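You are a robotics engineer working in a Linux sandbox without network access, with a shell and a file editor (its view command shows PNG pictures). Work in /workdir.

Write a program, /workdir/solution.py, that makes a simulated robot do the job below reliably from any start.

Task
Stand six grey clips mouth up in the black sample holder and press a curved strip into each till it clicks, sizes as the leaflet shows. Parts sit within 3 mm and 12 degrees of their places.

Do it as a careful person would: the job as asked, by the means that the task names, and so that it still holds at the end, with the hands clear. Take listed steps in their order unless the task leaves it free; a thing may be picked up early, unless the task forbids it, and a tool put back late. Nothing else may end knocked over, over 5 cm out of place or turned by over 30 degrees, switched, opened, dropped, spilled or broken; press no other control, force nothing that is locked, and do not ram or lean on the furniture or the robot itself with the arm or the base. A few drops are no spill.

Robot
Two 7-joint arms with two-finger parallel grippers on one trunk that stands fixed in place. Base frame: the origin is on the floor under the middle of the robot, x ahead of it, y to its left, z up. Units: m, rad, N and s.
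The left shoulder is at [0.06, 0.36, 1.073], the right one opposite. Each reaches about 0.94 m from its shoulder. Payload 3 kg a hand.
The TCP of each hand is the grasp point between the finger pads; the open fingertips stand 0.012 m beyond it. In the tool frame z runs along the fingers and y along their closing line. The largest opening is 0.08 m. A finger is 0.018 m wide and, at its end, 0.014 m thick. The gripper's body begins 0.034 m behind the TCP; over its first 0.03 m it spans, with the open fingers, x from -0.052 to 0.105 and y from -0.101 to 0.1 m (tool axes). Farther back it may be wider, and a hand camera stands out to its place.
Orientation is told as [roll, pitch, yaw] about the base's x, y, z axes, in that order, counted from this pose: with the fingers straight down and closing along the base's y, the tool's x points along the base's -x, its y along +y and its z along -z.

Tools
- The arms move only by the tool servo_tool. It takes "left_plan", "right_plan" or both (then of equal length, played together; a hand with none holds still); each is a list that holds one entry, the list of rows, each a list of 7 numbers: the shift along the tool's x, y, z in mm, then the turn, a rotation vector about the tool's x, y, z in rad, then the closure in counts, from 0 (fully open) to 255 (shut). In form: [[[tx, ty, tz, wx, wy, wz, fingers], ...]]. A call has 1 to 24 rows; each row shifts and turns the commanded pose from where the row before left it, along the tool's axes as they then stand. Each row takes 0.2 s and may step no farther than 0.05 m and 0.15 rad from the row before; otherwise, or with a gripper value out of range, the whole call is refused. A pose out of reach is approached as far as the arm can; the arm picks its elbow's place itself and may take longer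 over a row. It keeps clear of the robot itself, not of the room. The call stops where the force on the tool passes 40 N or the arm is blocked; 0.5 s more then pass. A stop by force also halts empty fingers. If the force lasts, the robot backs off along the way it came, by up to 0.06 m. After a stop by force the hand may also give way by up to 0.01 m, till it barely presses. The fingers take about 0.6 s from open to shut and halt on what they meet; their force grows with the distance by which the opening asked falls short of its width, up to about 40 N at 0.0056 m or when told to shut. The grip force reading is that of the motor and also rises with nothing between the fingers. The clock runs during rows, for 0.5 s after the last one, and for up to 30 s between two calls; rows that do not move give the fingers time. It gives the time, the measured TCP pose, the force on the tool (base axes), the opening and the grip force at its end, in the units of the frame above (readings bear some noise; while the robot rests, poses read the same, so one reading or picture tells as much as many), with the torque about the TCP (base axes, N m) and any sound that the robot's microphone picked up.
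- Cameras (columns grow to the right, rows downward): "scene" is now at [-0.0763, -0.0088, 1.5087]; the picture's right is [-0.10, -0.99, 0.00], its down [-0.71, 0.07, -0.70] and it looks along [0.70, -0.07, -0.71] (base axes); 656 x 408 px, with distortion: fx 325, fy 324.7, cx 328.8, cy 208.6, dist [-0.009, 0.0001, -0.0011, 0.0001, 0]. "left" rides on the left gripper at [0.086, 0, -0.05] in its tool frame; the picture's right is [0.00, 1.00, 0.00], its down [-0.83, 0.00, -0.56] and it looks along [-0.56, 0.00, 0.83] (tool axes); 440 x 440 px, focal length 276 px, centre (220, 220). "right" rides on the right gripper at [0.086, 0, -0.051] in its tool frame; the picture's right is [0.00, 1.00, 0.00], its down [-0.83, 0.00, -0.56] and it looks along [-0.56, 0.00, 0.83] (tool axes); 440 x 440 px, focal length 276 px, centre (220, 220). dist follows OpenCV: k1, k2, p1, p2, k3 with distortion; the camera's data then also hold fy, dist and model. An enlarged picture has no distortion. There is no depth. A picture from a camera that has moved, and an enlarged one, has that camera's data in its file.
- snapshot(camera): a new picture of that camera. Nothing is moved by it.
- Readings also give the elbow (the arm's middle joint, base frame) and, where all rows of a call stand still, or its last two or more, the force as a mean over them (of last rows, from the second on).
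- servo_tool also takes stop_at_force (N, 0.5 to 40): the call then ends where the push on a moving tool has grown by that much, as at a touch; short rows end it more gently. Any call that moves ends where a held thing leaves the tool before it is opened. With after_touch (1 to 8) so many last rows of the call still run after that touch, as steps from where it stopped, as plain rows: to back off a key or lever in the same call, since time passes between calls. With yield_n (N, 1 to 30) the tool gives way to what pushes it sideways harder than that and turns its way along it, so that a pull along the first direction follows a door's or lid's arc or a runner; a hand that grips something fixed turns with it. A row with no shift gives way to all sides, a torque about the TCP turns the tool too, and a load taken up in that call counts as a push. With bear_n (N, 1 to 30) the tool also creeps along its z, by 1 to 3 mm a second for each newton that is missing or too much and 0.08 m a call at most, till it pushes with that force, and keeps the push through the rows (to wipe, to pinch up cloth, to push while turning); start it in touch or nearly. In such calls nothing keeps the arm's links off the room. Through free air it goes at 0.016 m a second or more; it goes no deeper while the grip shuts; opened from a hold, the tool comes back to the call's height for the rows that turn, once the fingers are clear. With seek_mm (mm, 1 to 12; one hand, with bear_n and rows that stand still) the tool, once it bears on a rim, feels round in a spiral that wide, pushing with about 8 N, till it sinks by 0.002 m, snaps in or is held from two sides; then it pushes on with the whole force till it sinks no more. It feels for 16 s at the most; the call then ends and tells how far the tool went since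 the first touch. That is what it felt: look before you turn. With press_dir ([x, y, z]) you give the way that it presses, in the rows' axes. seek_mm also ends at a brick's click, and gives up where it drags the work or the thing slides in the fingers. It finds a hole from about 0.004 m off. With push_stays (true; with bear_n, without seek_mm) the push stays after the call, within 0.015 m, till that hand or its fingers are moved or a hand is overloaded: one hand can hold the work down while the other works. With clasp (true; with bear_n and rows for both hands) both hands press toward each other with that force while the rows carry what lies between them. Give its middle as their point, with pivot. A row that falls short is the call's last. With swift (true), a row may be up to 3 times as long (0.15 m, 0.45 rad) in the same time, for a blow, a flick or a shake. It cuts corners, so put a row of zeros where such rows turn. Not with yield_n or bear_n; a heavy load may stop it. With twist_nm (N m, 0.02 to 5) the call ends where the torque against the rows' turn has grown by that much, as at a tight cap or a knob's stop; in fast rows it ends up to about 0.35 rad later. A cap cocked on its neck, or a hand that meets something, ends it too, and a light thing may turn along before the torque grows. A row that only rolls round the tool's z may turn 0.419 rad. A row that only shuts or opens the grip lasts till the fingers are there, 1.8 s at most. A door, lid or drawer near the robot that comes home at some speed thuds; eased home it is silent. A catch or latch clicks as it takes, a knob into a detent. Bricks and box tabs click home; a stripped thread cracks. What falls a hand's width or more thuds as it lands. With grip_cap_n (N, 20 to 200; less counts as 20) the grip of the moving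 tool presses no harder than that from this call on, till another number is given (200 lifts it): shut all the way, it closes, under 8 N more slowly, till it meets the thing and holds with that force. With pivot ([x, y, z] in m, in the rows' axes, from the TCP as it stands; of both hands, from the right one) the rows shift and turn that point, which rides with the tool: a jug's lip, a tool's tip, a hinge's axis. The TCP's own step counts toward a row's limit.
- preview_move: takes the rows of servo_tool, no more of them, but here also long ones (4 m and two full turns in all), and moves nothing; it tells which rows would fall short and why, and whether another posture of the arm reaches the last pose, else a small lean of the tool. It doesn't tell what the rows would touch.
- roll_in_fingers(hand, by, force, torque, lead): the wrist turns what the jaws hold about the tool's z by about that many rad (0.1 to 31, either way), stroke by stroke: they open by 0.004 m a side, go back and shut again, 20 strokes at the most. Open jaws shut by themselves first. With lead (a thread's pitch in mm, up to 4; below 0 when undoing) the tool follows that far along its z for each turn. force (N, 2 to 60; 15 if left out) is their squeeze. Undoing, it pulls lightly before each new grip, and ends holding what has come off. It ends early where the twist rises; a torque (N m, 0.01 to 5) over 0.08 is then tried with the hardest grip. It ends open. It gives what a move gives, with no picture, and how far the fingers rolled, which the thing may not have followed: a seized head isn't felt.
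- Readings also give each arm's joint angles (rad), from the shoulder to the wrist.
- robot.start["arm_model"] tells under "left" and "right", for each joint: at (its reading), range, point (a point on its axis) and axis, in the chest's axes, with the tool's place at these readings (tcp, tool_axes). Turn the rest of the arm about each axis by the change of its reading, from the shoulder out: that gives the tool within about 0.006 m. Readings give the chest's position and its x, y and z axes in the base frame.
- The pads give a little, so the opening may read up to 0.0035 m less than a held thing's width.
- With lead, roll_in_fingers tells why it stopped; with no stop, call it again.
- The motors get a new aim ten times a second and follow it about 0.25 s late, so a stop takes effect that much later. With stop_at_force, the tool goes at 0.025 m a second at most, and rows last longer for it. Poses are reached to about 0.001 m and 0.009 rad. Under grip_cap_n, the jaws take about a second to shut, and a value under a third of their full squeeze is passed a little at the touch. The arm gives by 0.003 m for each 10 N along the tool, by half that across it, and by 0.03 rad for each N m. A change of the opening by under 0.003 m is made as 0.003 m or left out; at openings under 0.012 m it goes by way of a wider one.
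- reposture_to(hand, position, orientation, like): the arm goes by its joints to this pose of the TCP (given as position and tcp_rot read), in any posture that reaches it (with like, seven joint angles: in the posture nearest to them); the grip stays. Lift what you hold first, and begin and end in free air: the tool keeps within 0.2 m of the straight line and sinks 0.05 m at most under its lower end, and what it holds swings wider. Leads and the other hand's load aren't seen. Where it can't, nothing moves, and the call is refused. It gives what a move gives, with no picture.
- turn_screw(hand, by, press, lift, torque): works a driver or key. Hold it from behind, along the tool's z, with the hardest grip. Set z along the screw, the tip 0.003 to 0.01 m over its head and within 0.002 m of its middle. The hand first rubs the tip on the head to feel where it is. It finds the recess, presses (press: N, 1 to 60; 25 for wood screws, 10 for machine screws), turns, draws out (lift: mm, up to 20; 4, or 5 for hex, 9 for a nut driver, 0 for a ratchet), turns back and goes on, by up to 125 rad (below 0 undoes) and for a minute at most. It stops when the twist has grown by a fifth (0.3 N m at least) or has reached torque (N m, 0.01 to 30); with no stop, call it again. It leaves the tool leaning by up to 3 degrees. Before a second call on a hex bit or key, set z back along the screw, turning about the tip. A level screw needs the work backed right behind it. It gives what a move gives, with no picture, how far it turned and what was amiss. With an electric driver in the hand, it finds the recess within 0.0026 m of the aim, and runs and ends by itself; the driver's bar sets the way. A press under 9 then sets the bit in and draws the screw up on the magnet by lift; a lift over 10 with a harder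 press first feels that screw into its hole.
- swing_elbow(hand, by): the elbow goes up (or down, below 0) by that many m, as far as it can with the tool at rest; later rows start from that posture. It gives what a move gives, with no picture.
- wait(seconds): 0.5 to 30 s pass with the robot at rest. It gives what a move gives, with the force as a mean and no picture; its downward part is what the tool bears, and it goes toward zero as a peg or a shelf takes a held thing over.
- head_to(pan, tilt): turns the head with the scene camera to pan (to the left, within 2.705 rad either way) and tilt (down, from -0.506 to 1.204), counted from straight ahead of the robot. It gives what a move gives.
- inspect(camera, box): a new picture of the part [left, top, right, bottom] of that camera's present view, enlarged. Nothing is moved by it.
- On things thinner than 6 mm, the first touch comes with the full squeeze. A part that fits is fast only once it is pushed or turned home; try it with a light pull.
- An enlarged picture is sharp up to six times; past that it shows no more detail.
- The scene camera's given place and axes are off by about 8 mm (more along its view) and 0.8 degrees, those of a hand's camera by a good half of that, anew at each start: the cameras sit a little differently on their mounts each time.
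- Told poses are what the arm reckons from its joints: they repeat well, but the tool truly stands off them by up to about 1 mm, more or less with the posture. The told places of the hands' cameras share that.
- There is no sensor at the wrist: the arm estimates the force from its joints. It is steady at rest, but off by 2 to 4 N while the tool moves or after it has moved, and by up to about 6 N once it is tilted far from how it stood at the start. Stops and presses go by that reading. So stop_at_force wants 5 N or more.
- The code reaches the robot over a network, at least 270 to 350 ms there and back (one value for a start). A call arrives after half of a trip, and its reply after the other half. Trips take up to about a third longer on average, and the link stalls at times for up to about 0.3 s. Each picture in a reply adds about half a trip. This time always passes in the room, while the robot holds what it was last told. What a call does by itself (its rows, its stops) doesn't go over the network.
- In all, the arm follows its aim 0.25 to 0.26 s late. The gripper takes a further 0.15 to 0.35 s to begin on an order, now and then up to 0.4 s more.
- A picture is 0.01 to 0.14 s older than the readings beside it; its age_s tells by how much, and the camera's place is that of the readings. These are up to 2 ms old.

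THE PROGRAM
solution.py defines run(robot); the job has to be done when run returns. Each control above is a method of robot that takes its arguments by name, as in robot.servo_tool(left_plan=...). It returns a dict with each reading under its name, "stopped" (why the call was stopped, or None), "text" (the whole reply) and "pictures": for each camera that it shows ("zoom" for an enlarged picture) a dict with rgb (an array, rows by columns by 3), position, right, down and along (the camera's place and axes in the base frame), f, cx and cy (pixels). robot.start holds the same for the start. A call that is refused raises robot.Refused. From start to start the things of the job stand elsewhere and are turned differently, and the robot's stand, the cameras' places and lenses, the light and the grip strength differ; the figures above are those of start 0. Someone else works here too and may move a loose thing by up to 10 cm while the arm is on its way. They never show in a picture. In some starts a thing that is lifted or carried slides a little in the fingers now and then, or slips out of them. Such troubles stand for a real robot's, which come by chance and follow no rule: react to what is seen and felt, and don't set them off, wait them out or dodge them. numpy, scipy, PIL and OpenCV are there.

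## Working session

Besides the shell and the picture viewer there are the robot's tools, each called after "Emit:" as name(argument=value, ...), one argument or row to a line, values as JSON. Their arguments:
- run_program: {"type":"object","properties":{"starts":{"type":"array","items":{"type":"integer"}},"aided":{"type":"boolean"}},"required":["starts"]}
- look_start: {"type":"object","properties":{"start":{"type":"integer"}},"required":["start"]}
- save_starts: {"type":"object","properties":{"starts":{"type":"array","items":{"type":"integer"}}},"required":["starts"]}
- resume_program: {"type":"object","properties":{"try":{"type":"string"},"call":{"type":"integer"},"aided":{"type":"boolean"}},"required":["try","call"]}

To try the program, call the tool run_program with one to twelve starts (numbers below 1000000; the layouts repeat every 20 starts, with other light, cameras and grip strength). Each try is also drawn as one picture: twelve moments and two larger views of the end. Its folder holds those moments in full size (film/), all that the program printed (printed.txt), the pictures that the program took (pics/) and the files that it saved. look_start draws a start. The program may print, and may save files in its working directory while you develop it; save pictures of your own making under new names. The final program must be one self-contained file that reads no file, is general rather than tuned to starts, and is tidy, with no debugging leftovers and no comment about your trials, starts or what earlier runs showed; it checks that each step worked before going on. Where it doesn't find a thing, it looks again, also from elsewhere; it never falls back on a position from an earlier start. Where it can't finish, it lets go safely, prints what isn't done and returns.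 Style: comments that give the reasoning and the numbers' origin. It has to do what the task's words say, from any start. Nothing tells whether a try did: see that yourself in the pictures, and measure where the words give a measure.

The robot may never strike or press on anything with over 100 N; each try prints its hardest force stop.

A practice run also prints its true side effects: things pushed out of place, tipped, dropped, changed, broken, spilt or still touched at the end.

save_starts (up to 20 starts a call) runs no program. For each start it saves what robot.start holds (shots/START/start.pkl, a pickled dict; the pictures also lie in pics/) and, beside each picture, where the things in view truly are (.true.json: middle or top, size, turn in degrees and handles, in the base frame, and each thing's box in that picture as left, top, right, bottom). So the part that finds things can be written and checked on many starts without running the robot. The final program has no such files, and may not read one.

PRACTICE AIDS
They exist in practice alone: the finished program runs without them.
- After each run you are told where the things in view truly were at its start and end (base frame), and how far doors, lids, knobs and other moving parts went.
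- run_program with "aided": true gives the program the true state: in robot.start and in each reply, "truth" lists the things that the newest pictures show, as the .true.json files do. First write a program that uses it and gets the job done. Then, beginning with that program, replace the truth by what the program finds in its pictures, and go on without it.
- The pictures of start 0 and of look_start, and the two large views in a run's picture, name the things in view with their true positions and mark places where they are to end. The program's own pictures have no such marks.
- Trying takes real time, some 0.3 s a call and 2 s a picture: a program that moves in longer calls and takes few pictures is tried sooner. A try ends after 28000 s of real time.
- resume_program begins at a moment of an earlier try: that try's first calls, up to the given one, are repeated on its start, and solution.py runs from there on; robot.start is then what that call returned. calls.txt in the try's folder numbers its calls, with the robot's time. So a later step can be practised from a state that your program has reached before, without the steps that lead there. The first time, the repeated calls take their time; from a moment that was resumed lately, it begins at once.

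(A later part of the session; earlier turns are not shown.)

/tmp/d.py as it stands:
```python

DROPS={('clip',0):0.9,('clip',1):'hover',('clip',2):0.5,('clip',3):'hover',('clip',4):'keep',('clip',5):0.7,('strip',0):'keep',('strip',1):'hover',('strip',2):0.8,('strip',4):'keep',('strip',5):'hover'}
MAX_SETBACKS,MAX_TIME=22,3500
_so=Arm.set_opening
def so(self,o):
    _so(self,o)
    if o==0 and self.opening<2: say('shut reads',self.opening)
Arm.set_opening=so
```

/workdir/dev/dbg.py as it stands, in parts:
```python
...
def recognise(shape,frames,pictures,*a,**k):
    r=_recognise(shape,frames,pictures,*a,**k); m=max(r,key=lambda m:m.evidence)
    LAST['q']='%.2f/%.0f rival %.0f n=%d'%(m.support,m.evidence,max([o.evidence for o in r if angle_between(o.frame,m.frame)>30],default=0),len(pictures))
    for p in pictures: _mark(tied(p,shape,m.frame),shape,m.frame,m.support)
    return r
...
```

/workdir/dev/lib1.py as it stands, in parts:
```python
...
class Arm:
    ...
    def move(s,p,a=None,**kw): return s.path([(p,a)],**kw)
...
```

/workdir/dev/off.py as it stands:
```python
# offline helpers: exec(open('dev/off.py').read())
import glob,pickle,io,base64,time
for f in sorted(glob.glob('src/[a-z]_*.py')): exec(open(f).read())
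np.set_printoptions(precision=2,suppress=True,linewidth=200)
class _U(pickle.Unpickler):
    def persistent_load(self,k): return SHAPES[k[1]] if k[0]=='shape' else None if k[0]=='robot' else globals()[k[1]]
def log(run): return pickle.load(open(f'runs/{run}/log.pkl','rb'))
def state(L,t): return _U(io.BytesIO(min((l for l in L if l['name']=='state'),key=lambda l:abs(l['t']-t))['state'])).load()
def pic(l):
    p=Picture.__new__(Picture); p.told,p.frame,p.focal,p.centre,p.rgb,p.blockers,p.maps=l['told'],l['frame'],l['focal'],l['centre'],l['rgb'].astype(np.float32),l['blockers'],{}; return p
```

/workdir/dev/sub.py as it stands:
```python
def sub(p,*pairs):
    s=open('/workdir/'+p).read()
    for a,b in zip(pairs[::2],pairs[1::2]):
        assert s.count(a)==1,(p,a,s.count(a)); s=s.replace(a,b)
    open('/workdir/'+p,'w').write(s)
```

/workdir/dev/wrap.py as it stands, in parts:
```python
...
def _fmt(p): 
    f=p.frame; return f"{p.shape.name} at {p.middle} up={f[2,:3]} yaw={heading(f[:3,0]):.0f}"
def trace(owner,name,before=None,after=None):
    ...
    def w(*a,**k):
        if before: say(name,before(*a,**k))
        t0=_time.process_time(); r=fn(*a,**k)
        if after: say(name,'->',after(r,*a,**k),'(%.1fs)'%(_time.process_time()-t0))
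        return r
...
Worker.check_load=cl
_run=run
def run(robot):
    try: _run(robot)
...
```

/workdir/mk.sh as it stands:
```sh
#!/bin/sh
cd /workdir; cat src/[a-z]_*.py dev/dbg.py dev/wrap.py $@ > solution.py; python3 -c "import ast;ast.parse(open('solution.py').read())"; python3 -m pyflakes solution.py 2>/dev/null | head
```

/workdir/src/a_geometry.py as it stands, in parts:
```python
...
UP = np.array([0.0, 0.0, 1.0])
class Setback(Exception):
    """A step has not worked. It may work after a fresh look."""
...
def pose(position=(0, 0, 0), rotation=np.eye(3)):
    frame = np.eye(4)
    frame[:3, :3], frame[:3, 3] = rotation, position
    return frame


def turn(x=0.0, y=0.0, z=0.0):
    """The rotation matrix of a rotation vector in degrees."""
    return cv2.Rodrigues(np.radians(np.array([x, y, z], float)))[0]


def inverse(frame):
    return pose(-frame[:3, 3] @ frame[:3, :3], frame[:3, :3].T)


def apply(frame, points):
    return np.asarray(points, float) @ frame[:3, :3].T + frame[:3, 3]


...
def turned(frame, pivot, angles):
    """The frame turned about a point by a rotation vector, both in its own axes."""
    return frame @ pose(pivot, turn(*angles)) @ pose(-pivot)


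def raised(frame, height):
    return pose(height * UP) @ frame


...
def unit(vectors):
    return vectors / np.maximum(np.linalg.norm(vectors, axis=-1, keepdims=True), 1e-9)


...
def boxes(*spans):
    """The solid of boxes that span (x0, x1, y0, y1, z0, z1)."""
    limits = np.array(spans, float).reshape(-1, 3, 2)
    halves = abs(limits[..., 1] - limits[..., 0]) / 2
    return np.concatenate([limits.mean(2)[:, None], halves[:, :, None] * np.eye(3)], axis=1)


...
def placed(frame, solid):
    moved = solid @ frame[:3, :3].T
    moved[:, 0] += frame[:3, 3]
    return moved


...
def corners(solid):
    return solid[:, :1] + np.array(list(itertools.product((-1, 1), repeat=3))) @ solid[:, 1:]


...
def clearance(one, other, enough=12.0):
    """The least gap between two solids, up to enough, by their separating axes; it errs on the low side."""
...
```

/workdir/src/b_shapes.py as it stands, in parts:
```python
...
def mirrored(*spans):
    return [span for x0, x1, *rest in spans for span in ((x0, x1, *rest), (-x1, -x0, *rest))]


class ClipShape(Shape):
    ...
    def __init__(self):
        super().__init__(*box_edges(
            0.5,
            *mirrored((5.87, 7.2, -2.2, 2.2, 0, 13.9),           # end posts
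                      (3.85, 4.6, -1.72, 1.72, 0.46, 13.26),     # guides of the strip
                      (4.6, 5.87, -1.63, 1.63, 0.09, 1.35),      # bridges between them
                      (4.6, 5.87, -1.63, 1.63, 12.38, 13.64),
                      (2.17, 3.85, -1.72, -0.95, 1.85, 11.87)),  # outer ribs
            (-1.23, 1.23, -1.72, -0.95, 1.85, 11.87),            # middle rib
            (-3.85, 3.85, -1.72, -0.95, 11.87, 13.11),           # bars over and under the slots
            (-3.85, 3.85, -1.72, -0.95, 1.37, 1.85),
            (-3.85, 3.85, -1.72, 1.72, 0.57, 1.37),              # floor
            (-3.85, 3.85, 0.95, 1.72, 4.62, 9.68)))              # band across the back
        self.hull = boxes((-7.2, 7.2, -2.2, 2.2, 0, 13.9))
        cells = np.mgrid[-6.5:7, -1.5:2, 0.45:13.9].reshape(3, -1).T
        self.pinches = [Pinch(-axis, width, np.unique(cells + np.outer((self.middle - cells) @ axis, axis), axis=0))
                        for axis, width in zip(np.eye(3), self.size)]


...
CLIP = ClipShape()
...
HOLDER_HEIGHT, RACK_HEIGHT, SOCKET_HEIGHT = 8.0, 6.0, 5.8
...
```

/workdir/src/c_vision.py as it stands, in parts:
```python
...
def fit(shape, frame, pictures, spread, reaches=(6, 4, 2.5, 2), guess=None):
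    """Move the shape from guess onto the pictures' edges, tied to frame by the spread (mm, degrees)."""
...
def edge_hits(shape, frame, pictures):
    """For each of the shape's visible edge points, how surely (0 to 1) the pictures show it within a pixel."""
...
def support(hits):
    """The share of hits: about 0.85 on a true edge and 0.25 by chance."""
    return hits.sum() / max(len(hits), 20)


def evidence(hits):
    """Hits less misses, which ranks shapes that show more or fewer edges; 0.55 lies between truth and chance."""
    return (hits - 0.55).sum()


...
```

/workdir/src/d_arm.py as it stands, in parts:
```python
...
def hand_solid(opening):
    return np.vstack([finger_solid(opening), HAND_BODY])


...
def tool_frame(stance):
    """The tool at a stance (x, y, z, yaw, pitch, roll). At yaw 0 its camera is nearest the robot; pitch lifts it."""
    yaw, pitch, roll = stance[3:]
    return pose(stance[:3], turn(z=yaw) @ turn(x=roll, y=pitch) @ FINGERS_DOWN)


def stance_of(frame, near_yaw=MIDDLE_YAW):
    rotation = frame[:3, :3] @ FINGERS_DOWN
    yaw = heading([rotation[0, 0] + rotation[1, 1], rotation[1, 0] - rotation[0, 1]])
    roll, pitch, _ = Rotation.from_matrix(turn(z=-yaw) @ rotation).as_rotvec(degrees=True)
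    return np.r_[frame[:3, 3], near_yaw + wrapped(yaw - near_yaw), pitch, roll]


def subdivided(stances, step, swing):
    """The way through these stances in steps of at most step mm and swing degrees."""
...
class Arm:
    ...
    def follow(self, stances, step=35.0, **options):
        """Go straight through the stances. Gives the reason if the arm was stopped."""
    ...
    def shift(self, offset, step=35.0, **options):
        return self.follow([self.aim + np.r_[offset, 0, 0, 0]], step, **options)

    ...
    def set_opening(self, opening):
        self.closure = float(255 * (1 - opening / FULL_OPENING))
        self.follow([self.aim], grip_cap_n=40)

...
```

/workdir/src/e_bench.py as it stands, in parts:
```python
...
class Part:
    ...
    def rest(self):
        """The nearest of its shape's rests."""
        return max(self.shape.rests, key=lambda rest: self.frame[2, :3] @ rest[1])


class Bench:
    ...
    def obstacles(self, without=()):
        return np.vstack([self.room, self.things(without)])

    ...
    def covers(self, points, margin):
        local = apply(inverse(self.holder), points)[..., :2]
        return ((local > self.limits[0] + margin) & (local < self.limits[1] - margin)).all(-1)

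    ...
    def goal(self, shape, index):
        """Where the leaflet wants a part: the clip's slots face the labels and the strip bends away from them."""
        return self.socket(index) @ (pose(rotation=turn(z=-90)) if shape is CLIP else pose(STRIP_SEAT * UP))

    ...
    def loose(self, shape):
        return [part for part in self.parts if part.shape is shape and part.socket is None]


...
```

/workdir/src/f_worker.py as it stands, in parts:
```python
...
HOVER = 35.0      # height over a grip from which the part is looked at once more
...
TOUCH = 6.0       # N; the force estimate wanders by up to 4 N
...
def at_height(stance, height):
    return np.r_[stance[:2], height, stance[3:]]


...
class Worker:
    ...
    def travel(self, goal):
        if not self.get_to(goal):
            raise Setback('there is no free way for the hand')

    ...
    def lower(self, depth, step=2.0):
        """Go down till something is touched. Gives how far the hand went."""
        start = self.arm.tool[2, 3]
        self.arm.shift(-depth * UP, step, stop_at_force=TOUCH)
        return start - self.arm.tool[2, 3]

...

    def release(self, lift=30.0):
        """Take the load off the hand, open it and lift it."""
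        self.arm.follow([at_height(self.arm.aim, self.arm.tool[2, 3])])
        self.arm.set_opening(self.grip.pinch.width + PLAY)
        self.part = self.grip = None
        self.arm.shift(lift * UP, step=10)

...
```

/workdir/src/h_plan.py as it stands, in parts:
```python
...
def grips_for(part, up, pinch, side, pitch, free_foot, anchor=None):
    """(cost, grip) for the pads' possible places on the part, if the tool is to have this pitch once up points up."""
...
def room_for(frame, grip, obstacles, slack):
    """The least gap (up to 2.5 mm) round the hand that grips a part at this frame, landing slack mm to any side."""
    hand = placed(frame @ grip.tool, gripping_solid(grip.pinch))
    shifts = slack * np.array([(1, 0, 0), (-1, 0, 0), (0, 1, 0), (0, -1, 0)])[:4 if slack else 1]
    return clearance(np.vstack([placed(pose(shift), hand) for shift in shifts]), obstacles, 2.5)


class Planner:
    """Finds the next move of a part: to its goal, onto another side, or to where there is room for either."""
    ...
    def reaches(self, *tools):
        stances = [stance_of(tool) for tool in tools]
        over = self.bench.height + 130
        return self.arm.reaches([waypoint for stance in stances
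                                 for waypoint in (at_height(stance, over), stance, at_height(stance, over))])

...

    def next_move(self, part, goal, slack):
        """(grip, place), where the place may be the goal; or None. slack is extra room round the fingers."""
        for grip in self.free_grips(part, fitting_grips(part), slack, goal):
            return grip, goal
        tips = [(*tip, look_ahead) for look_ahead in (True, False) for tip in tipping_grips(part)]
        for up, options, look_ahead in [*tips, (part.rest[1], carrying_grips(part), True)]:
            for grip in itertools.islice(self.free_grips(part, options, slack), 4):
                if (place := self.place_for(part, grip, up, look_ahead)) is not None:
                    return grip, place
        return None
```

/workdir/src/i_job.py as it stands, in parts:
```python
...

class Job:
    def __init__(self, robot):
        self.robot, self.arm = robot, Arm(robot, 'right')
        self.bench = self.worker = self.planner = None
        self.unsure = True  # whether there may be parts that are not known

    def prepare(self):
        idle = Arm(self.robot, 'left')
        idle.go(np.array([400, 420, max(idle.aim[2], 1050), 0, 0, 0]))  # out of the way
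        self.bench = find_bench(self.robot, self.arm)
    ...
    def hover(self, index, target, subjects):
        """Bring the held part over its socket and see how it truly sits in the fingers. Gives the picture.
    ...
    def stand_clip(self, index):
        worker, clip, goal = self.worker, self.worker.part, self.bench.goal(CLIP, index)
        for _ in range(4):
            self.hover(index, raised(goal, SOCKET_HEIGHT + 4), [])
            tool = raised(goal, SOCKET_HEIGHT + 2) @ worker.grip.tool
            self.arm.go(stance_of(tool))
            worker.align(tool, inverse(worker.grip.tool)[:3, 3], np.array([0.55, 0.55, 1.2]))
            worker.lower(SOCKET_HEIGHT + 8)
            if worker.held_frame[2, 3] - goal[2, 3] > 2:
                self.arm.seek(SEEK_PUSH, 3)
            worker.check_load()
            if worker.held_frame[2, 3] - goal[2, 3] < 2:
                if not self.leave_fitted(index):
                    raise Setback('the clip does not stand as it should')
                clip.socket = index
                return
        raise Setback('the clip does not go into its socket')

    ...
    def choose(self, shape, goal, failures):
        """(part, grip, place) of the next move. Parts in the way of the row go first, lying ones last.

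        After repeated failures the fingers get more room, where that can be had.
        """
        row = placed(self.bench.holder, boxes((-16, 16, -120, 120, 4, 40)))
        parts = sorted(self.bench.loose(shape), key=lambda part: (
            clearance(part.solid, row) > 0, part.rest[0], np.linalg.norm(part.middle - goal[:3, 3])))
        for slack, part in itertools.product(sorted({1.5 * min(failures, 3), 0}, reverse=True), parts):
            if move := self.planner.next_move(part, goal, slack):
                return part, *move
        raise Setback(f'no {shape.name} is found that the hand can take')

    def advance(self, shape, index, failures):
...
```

View /workdir/pics/m.png

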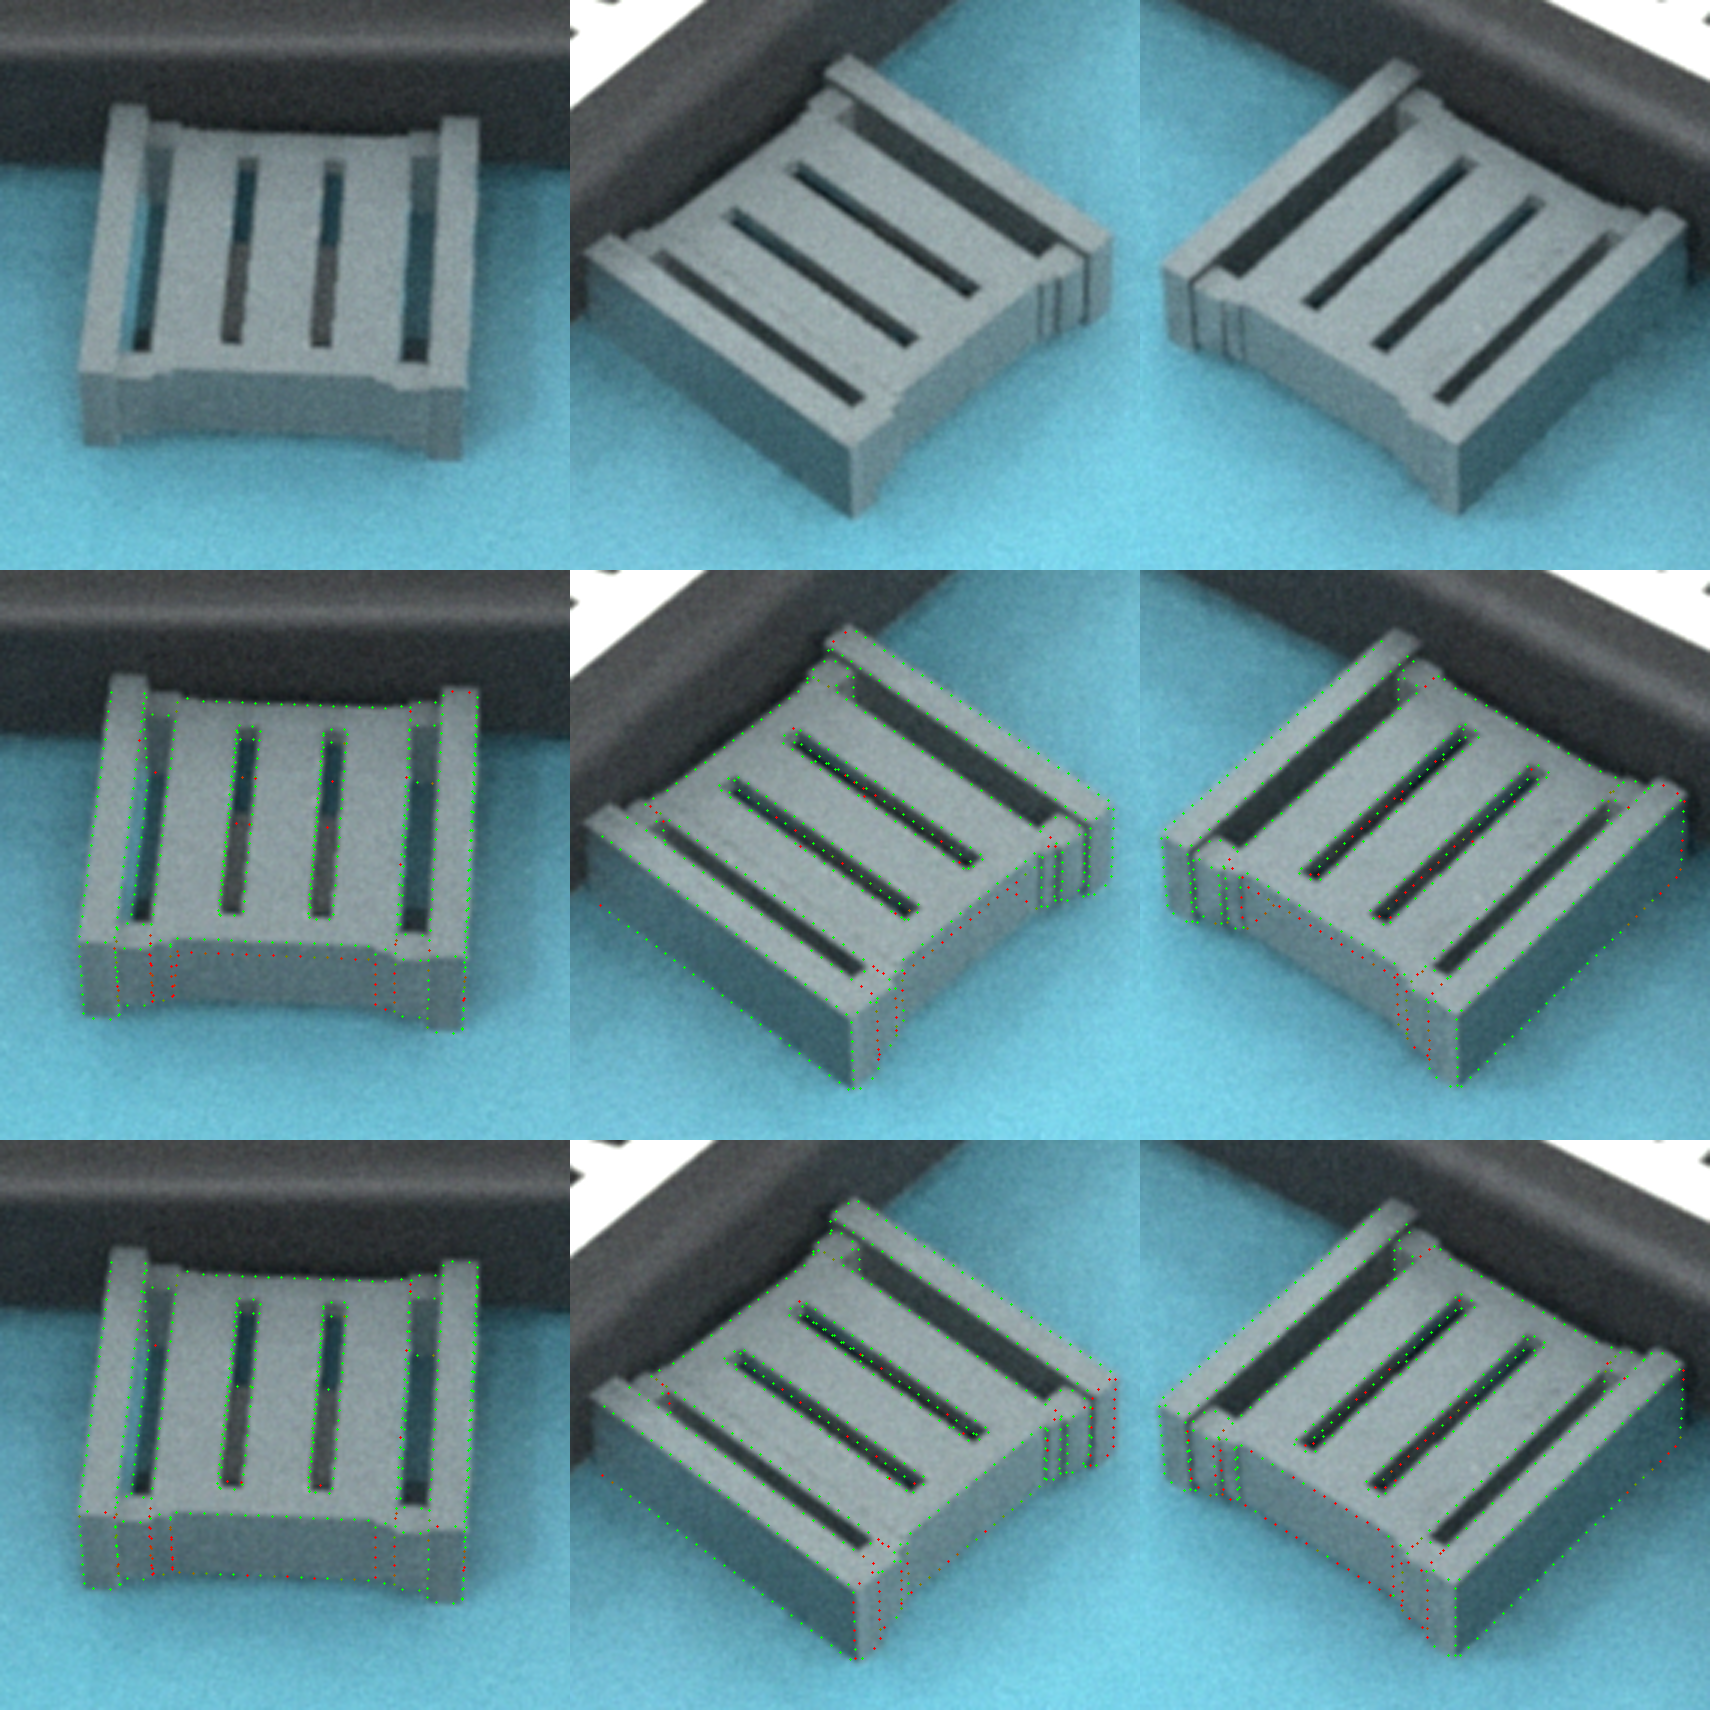

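```bash
cd /workdir; cp src/b_shapes.py /tmp/b_old.py; cd dev; cat > /tmp/e.py <<'EOF'
from sub import sub
s=open('/workdir/src/b_shapes.py').read()
a=s.index("            *mirrored((5.87"); b=s.index("        self.hull = boxes((-7.2")
s=s[:a]+'''            *mirrored((5.87, 7.2, -2.2, 2.2, 0, 13.9),           # end posts
                      (3.85, 4.6, -1.72, 1.72, 0.55, 13.35),     # guides of the strip
                      (4.6, 5.87, -1.63, 1.63, 0.17, 1.43),      # bridges between them
                      (4.6, 5.87, -1.63, 1.63, 12.47, 13.73),
                      (2.17, 3.85, -1.72, -0.95, 1.94, 11.96)),  # outer ribs
            (-1.23, 1.23, -1.72, -0.95, 1.94, 11.96),            # middle rib
            (-3.85, 3.85, -1.72, -0.95, 11.96, 13.22),           # bars over and under the slots
            (-3.85, 3.85, -1.72, -0.95, 0.68, 1.94),
            (-3.85, 3.85, -0.95, 1.72, 0.68, 1.46),              # floor
            (-3.85, 3.85, 0.95, 1.72, 4.7, 9.77)))               # band across the back
'''+s[b:]
open('/workdir/src/b_shapes.py','w').write(s)
EOF
PYTHONPATH=. python3 /tmp/e.py; cd ..; cat > /tmp/fl.py <<'EOF'
exec(open('dev/off.py').read())
import sys
R=collections.defaultdict(list); F=pose(CLIP.middle,turn(y=180))@pose(-CLIP.middle)
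for run in ['runs/034_start11','runs/025_start9']+sorted(glob.glob('runs/030*'))+sorted(glob.glob('runs/029*')):
  L=[l for l in log(run[5:]) if l.get('fits')]; groups=[]
  for l in L:
    if l['name'] in('hover','pick') and l['fits'][0][0]=='clip':
        p=pic(l); n,f,cam,bl=l['fits'][0]; p.frame,p.blockers=cam,bl
        if f[2,2]<0.9 or (f[:3,1]@unit(f[:3,3]-p.eye))<0.25: continue
        H=[edge_hits(CLIP,fit(CLIP,g,[p],[1,1,1,1,1,1],(3,2,2)),[p]) for g in (f,f@F)]
        d=evidence(H[0])-evidence(H[1]); R[l['name']].append((d,support(H[0])))
        if d<9: print(run,l['name'],round(l['t']),'%.0f'%d)
    if l['name']=='examine' and l['fits'][-1][0]=='clip':
        if groups and np.allclose(groups[-1][0]['fits'][-1][1],l['fits'][-1][1]): groups[-1].append(l)
        else: groups.append([l])
  for G in groups:
    f=G[0]['fits'][-1][1]
    if f[2,2]>0.9 and len(R['stand'])>12: continue
    P=[pic(l) for l in G]; M=[recognise(CLIP,[g],P,3,8)[0] for g in (f,f@F)]; d=M[0].evidence-M[1].evidence
    if f[2,2]>0.9: R['stand'].append((d,M[0].support))
    else: print(run,'lying',round(G[-1]['t']),len(G),f[2,:3],'%.0f  %.2f'%(d,M[0].support))
for k,v in R.items(): print(k,len(v),np.percentile(v,(0,5,50),axis=0).T.ravel())
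EOF
python3 /tmp/fl.py
```

```text
runs/034_start11 pick 156 -1
runs/034_start11 pick 496 -16
runs/034_start11 hover 512 -16
runs/034_start11 pick 593 7
runs/034_start11 lying 227 2 [0.5  0.87 0.01] 161  0.87
runs/034_start11 lying 324 2 [-0.  1. -0.] 178  0.88
runs/034_start11 lying 440 5 [-0. -1.  0.] -45  0.85
runs/025_start9 lying 43 2 [ 0. -1.  0.] 22  0.92
runs/030_start0 lying 45 2 [-0. -0. -1.] -185  0.73
runs/030_start0 lying 58 2 [-0.    0.01 -1.  ] -31  0.84
runs/030_start0 lying 71 2 [-0.   -0.02 -1.  ] -134  0.71
runs/030_start0 lying 83 2 [ 0.   -0.01 -1.  ] -120  0.72
runs/030_start0 lying 95 2 [-0.    0.01 -1.  ] -34  0.84
runs/030_start0 lying 108 2 [-0.  0. -1.] 209  0.65
runs/030_start0 lying 365 2 [-0.  1. -0.] -144  0.73
runs/030_start3 lying 41 2 [ 0.   -0.01 -1.  ] -290  0.56
runs/030_start3 lying 54 2 [ 0. -0. -1.] -205  0.64
runs/030_start3 lying 67 2 [-0. -0. -1.] -212  0.70
runs/030_start3 lying 79 2 [ 0.  0. -1.] -44  0.83
runs/030_start3 lying 91 2 [ 0.  0. -1.] -97  0.82
runs/030_start3 lying 103 2 [-0.  0. -1.] -35  0.85
runs/030_start3 lying 417 2 [ 0.  0. -1.] 167  0.73
runs/030_start5 lying 41 2 [-0.  0. -1.] -35  0.79
runs/030_start5 lying 54 2 [ 0.   -0.01 -1.  ] -220  0.62
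runs/030_start5 lying 67 2 [-0.    0.01 -1.  ] -37  0.79
runs/030_start5 lying 80 2 [-0.   -0.02 -1.  ] -108  0.71
runs/030_start5 lying 91 2 [-0.   -0.01 -1.  ] -160  0.67
runs/030_start5 lying 166 5 [ 0.  0. -1.] -272  0.67
runs/030_start5 lying 229 2 [-0.    0.01 -1.  ] -46  0.76
runs/030_start7 lying 42 2 [-0.  0. -1.] -42  0.86
runs/030_start7 lying 54 2 [ 0.  0. -1.] -100  0.80
runs/030_start7 lying 67 2 [ 0. -0. -1.] -108  0.79
runs/030_start7 lying 79 2 [-0.    0.01 -1.  ] 227  0.75
runs/030_start7 lying 91 2 [-0. -0. -1.] -106  0.84
runs/030_start7 lying 103 2 [ 0. -0. -1.] -237  0.71
runs/030_start8 lying 42 2 [ 0. -0. -1.] -105  0.76
runs/030_start8 lying 53 2 [ 0.01 -0.01 -1.  ] -132  0.74
runs/030_start8 lying 65 2 [-0.    0.01 -1.  ] -36  0.88
runs/030_start8 lying 76 2 [-0.    0.01 -1.  ] -35  0.90
runs/030_start8 lying 88 2 [ 0.01  0.   -1.  ] -101  0.83
runs/030_start8 lying 100 2 [-0.    0.01 -1.  ] -35  0.90
runs/030_start9 lying 42 2 [-0.   -1.   -0.01] -27  0.91
runs/030_start9 lying 54 2 [ 0. -0. -1.] -159  0.77
runs/030_start9 lying 66 2 [-0.  0. -1.] -107  0.85
runs/030_start9 lying 78 2 [-0.  0. -1.] -100  0.85
runs/030_start9 lying 90 2 [ 0.  0. -1.] -33  0.86
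runs/030_start9 lying 102 2 [-0.  0. -1.] -111  0.84
runs/029_start14 lying 41 2 [ 0.  1. -0.] 148  0.92
runs/029_start15 lying 44 2 [0.25 0.97 0.07] 211  0.92
runs/029_start18 lying 42 2 [-0.    1.   -0.01] 177  0.89
runs/029_start18 lying 383 2 [ 0.   -1.    0.01] 16  0.92
runs/029_start19 lying 40 2 [-0.07  1.   -0.02] 122  0.91
runs/029_start19 lying 58 3 [ 0. -1.  0.] 42  0.95
runs/029_start19 lying 290 2 [-0. -1.  0.] 17  0.91
runs/029_start9 pick 440 -19
runs/029_start9 lying 42 2 [-0. -1.  0.] 23  0.92
runs/029_start9 lying 52 2 [ 0. -0. -1.] -148  0.77
runs/029_start9 lying 467 3 [ 0. -0. -1.] 198  0.94
pick 87 [-18.61   9.3   18.51   0.75   0.78   0.88]
hover 75 [-16.28  15.1   19.52   0.79   0.82   0.9 ]
stand 13 [32.36 32.56 53.58  0.78  0.8   0.87]
```

```bash
cd /workdir; cat > /tmp/t.py <<'EOF'
exec(open('dev/off.py').read())
L=log('034_start11'); J=state(L,675.3); B=J.bench; part=B.loose(CLIP)[0]
print(apply(inverse(B.holder),part.middle),part.bottom-B.holder[2,3],corners(part.solid)[...,2].max()-B.holder[2,3],part.frame[:3,:3], clearance(part.solid,B.fixtures))
ob=B.obstacles([part]); f0=part.frame
for name,f in (('est',f0),('true',pose(np.array([598,-31,750.5])-part.middle+[-.5,0,0])@f0)):
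  part.frame=f; print(name,part.bottom-B.holder[2,3],clearance(part.solid,B.fixtures))
  for pinch in CLIP.pinches:
    for side in (1,-1):
        for pitch in (-45,-30,-15,0,15,30,45):
            o=grips_for(part,part.rest[1],pinch,side,pitch,0.8)
            if o:
                g=[room_for(part.frame,x[1],ob,0) for x in o]; i=np.argmax(g); print(' ',pinch.width,side,pitch,len(o),'%.1f'%g[i],stance_of(part.frame@o[i][1].tool)[2:])
EOF
python3 /tmp/t.py
```

```text
[-10.13  65.6    5.56] 0.0 11.127425899229593 [[ 0.66 -0.38 -0.65]
 [-0.56  0.33 -0.76]
 [ 0.5   0.87  0.01]] -0.36048836418205177
est 0.0 -0.36048836418205177
  13.9 1 -15 21 -11.8 [767.05 -40.24 -45.11  -0.45]
  13.9 1 0 12 -1.8 [767.83 -40.29 -30.11  -0.42]
  13.9 1 15 17 -6.7 [765.91 -40.35 -15.11  -0.41]
  13.9 1 30 19 -5.3 [766.58 -40.4   -0.11  -0.4 ]
  13.9 1 45 24 -5.5 [767.37 -40.46  14.89  -0.41]
  13.9 -1 -45 24 -5.5 [767.37 139.54 -14.89   0.41]
  13.9 -1 -30 19 -5.3 [766.58 139.6    0.11   0.4 ]
  13.9 -1 -15 17 -6.7 [765.91 139.65  15.11   0.41]
  13.9 -1 0 12 -1.8 [767.83 139.71  30.11   0.42]
  13.9 -1 15 21 -3.8 [767.05 139.76  45.11   0.45]
true -2.581888395397641 -2.5818883953976233
  13.9 1 -15 21 -14.4 [764.47 -40.24 -45.11  -0.45]
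  13.9 1 0 12 -6.4 [765.25 -40.29 -30.11  -0.42]
  13.9 1 15 17 -6.6 [759.28 -40.35 -15.11  -0.41]
  13.9 1 30 19 -4.8 [758.73 -40.4   -0.11  -0.4 ]
  13.9 1 45 24 -6.8 [759.12 -40.46  14.89  -0.41]
  13.9 -1 -45 24 -6.8 [759.12 139.54 -14.89   0.41]
  13.9 -1 -30 19 -4.8 [758.73 139.6    0.11   0.4 ]
  13.9 -1 -15 17 -6.6 [759.28 139.65  15.11   0.41]
  13.9 -1 0 12 -6.4 [765.25 139.71  30.11   0.42]
  13.9 -1 15 21 -8.4 [758.79 139.76  45.11   0.45]
```

```bash
cd /workdir/dev; cat > /tmp/e.py <<'EOF'
from sub import sub
sub('src/h_plan.py',
'''    def next_move(self''','''    def nudge_for(self, part):
        """Two stances between which the shut fingertips push the part's top towards free room; or None."""
        bench, points = self.bench, apply(part.frame, part.shape.points)
        obstacles, things, top = bench.obstacles([part]), bench.things([part]), points[np.argmax(points[:, 2])]
        options = []
        for angle, across, depth in itertools.product(range(-90, 270, 30), (0, 90), (6, 4, 2.5)):
            way, yaw = turn(z=angle)[:, 0], (angle + across + 60) % 180 - 60
            if bench.covers(part.middle + 30 * way, 20):
                room = sum(clearance(placed(pose(step * way + UP), part.solid), things, 1) for step in (4, 8, 16))
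                stances = [np.r_[top + step * way + (12 - depth) * UP, yaw, 0, 0] for step in (-26, 4)]
                options.append((room + 0.3 * depth, stances))
        for _, (start, end) in sorted(options, key=lambda option: -option[0]):
            hands = [placed(tool_frame(stance), hand_solid(0)) for stance in subdivided([start, end], 8, 1)]
            if (clearance(hands[0], part.solid) > 0.8 and clearance(np.vstack(hands), obstacles) > 0.8
                    and self.reaches(tool_frame(start))):
                return start, end
        return None

    def next_move(self''')
sub('src/f_worker.py',
'''    def release(self''','''    def nudge(self, start, end):
        """Push gently with the shut fingertips from one stance to the other."""
        self.travel(at_height(start, start[2] + HOVER))
        self.arm.set_opening(0)
        if self.lower(HOVER, step=4) > HOVER - 2:
            self.arm.follow([end], step=2, stop_at_force=TOUCH + 2)
        self.arm.shift(HOVER * UP, step=10)

    def release(self''')
sub('src/i_job.py',
'''        """(part, grip, place) of the next move. Parts in the way of the row go first, lying ones last.

        After repeated failures the fingers get more room, where that can be had.
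        """
        row = placed(self.bench.holder, boxes((-16, 16, -120, 120, 4, 40)))
        parts = sorted(self.bench.loose(shape), key=lambda part: (
            clearance(part.solid, row) > 0, part.rest[0], np.linalg.norm(part.middle - goal[:3, 3])))
''','''        """(part, grip, place) of the next move. Parts in the way of the row go first, lying ones last.

        After repeated failures the fingers get more room, where that can be had. If no part can be gripped,
        one is pushed out of its corner, and all are looked for anew.
        """
        bench = self.bench
        row = placed(bench.holder, boxes((-16, 16, -120, 120, 4, 40)))
        parts = sorted(bench.loose(shape), key=lambda part: (part.rest[0], np.linalg.norm(part.middle - goal[:3, 3])))
        parts = [part for part in parts if clearance(part.solid, row) < 0] or parts
''',
"""        raise Setback(f'no {shape.name} is found that the hand can take')
""","""        stances = next(filter(None, map(self.planner.nudge_for, parts)), None)
        bench.parts = [part for part in bench.parts if part not in parts]
        if stances:
            self.worker.nudge(*stances)
        raise Setback(f'no {shape.name} is found that the hand can take')
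""",
"""            self.hover(index, raised(goal, SOCKET_HEIGHT + 4), [])
""","""            if mouth_down(clip.frame, self.hover(index, raised(goal, SOCKET_HEIGHT + 4), [])):
                raise Setback('the clip is held mouth down')
""".replace("mouth_down(clip.frame, self.hover(index, raised(goal, SOCKET_HEIGHT + 4), []))","mouth_down(self.hover(index, raised(goal, SOCKET_HEIGHT + 4), []), clip.frame)"),
'''class Job:
''','''def mouth_down(picture, frame):
    """Whether the clip at this frame is the other way up. Lying on its back, it hardly showed which end is open."""
    as_known, turned_over = (evidence(edge_hits(CLIP, fit(CLIP, each, [picture], np.ones(6), (3, 2, 2)), [picture]))
                             for each in (frame, turned(frame, CLIP.middle, (0, 180, 0))))
    return turned_over > as_known


class Job:
''')
sub('dev/wrap.py',"_run=run\n","trace(Planner,'nudge_for',after=lambda r,s,p:f'{_fmt(p)} {r}')\ntrace(Worker,'nudge',after=lambda r,w,a,b:w.arm.stance)\n_run=run\n")
EOF
PYTHONPATH=. python3 /tmp/e.py; cd ..; cat > /tmp/t.py <<'EOF'
exec(open('dev/off.py').read())
L=log('034_start11'); J=state(L,227.4+10); J=state(L,289.9); B=J.bench; P=Planner(None,B); P.reaches=lambda *t:True
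for part in B.loose(CLIP):
    t0=time.time(); r=P.nudge_for(part); print(part.middle,r,time.time()-t0)
EOF
python3 /tmp/t.py; ./mk.sh dev/x_drop.py /tmp/d.py
```

```text
[490.23  26.89 746.47] (array([495.15,  47.62, 759.42,  90.  ,   0.  ,   0.  ]), array([495.15,  17.62, 759.42,  90.  ,   0.  ,   0.  ])) 0.021724462509155273
[ 638.62 -284.6   746.47] (array([ 646.05, -259.19,  759.42,   90.  ,    0.  ,    0.  ]), array([ 646.05, -289.19,  759.42,   90.  ,    0.  ,    0.  ])) 0.0263519287109375
[ 494.22 -162.29  746.47] (array([ 487.59, -133.44,  759.42,   90.  ,    0.  ,    0.  ]), array([ 487.59, -163.44,  759.42,   90.  ,    0.  ,    0.  ])) 0.01975250244140625
[599.57 -34.53 753.08] None 0.09955811500549316
```

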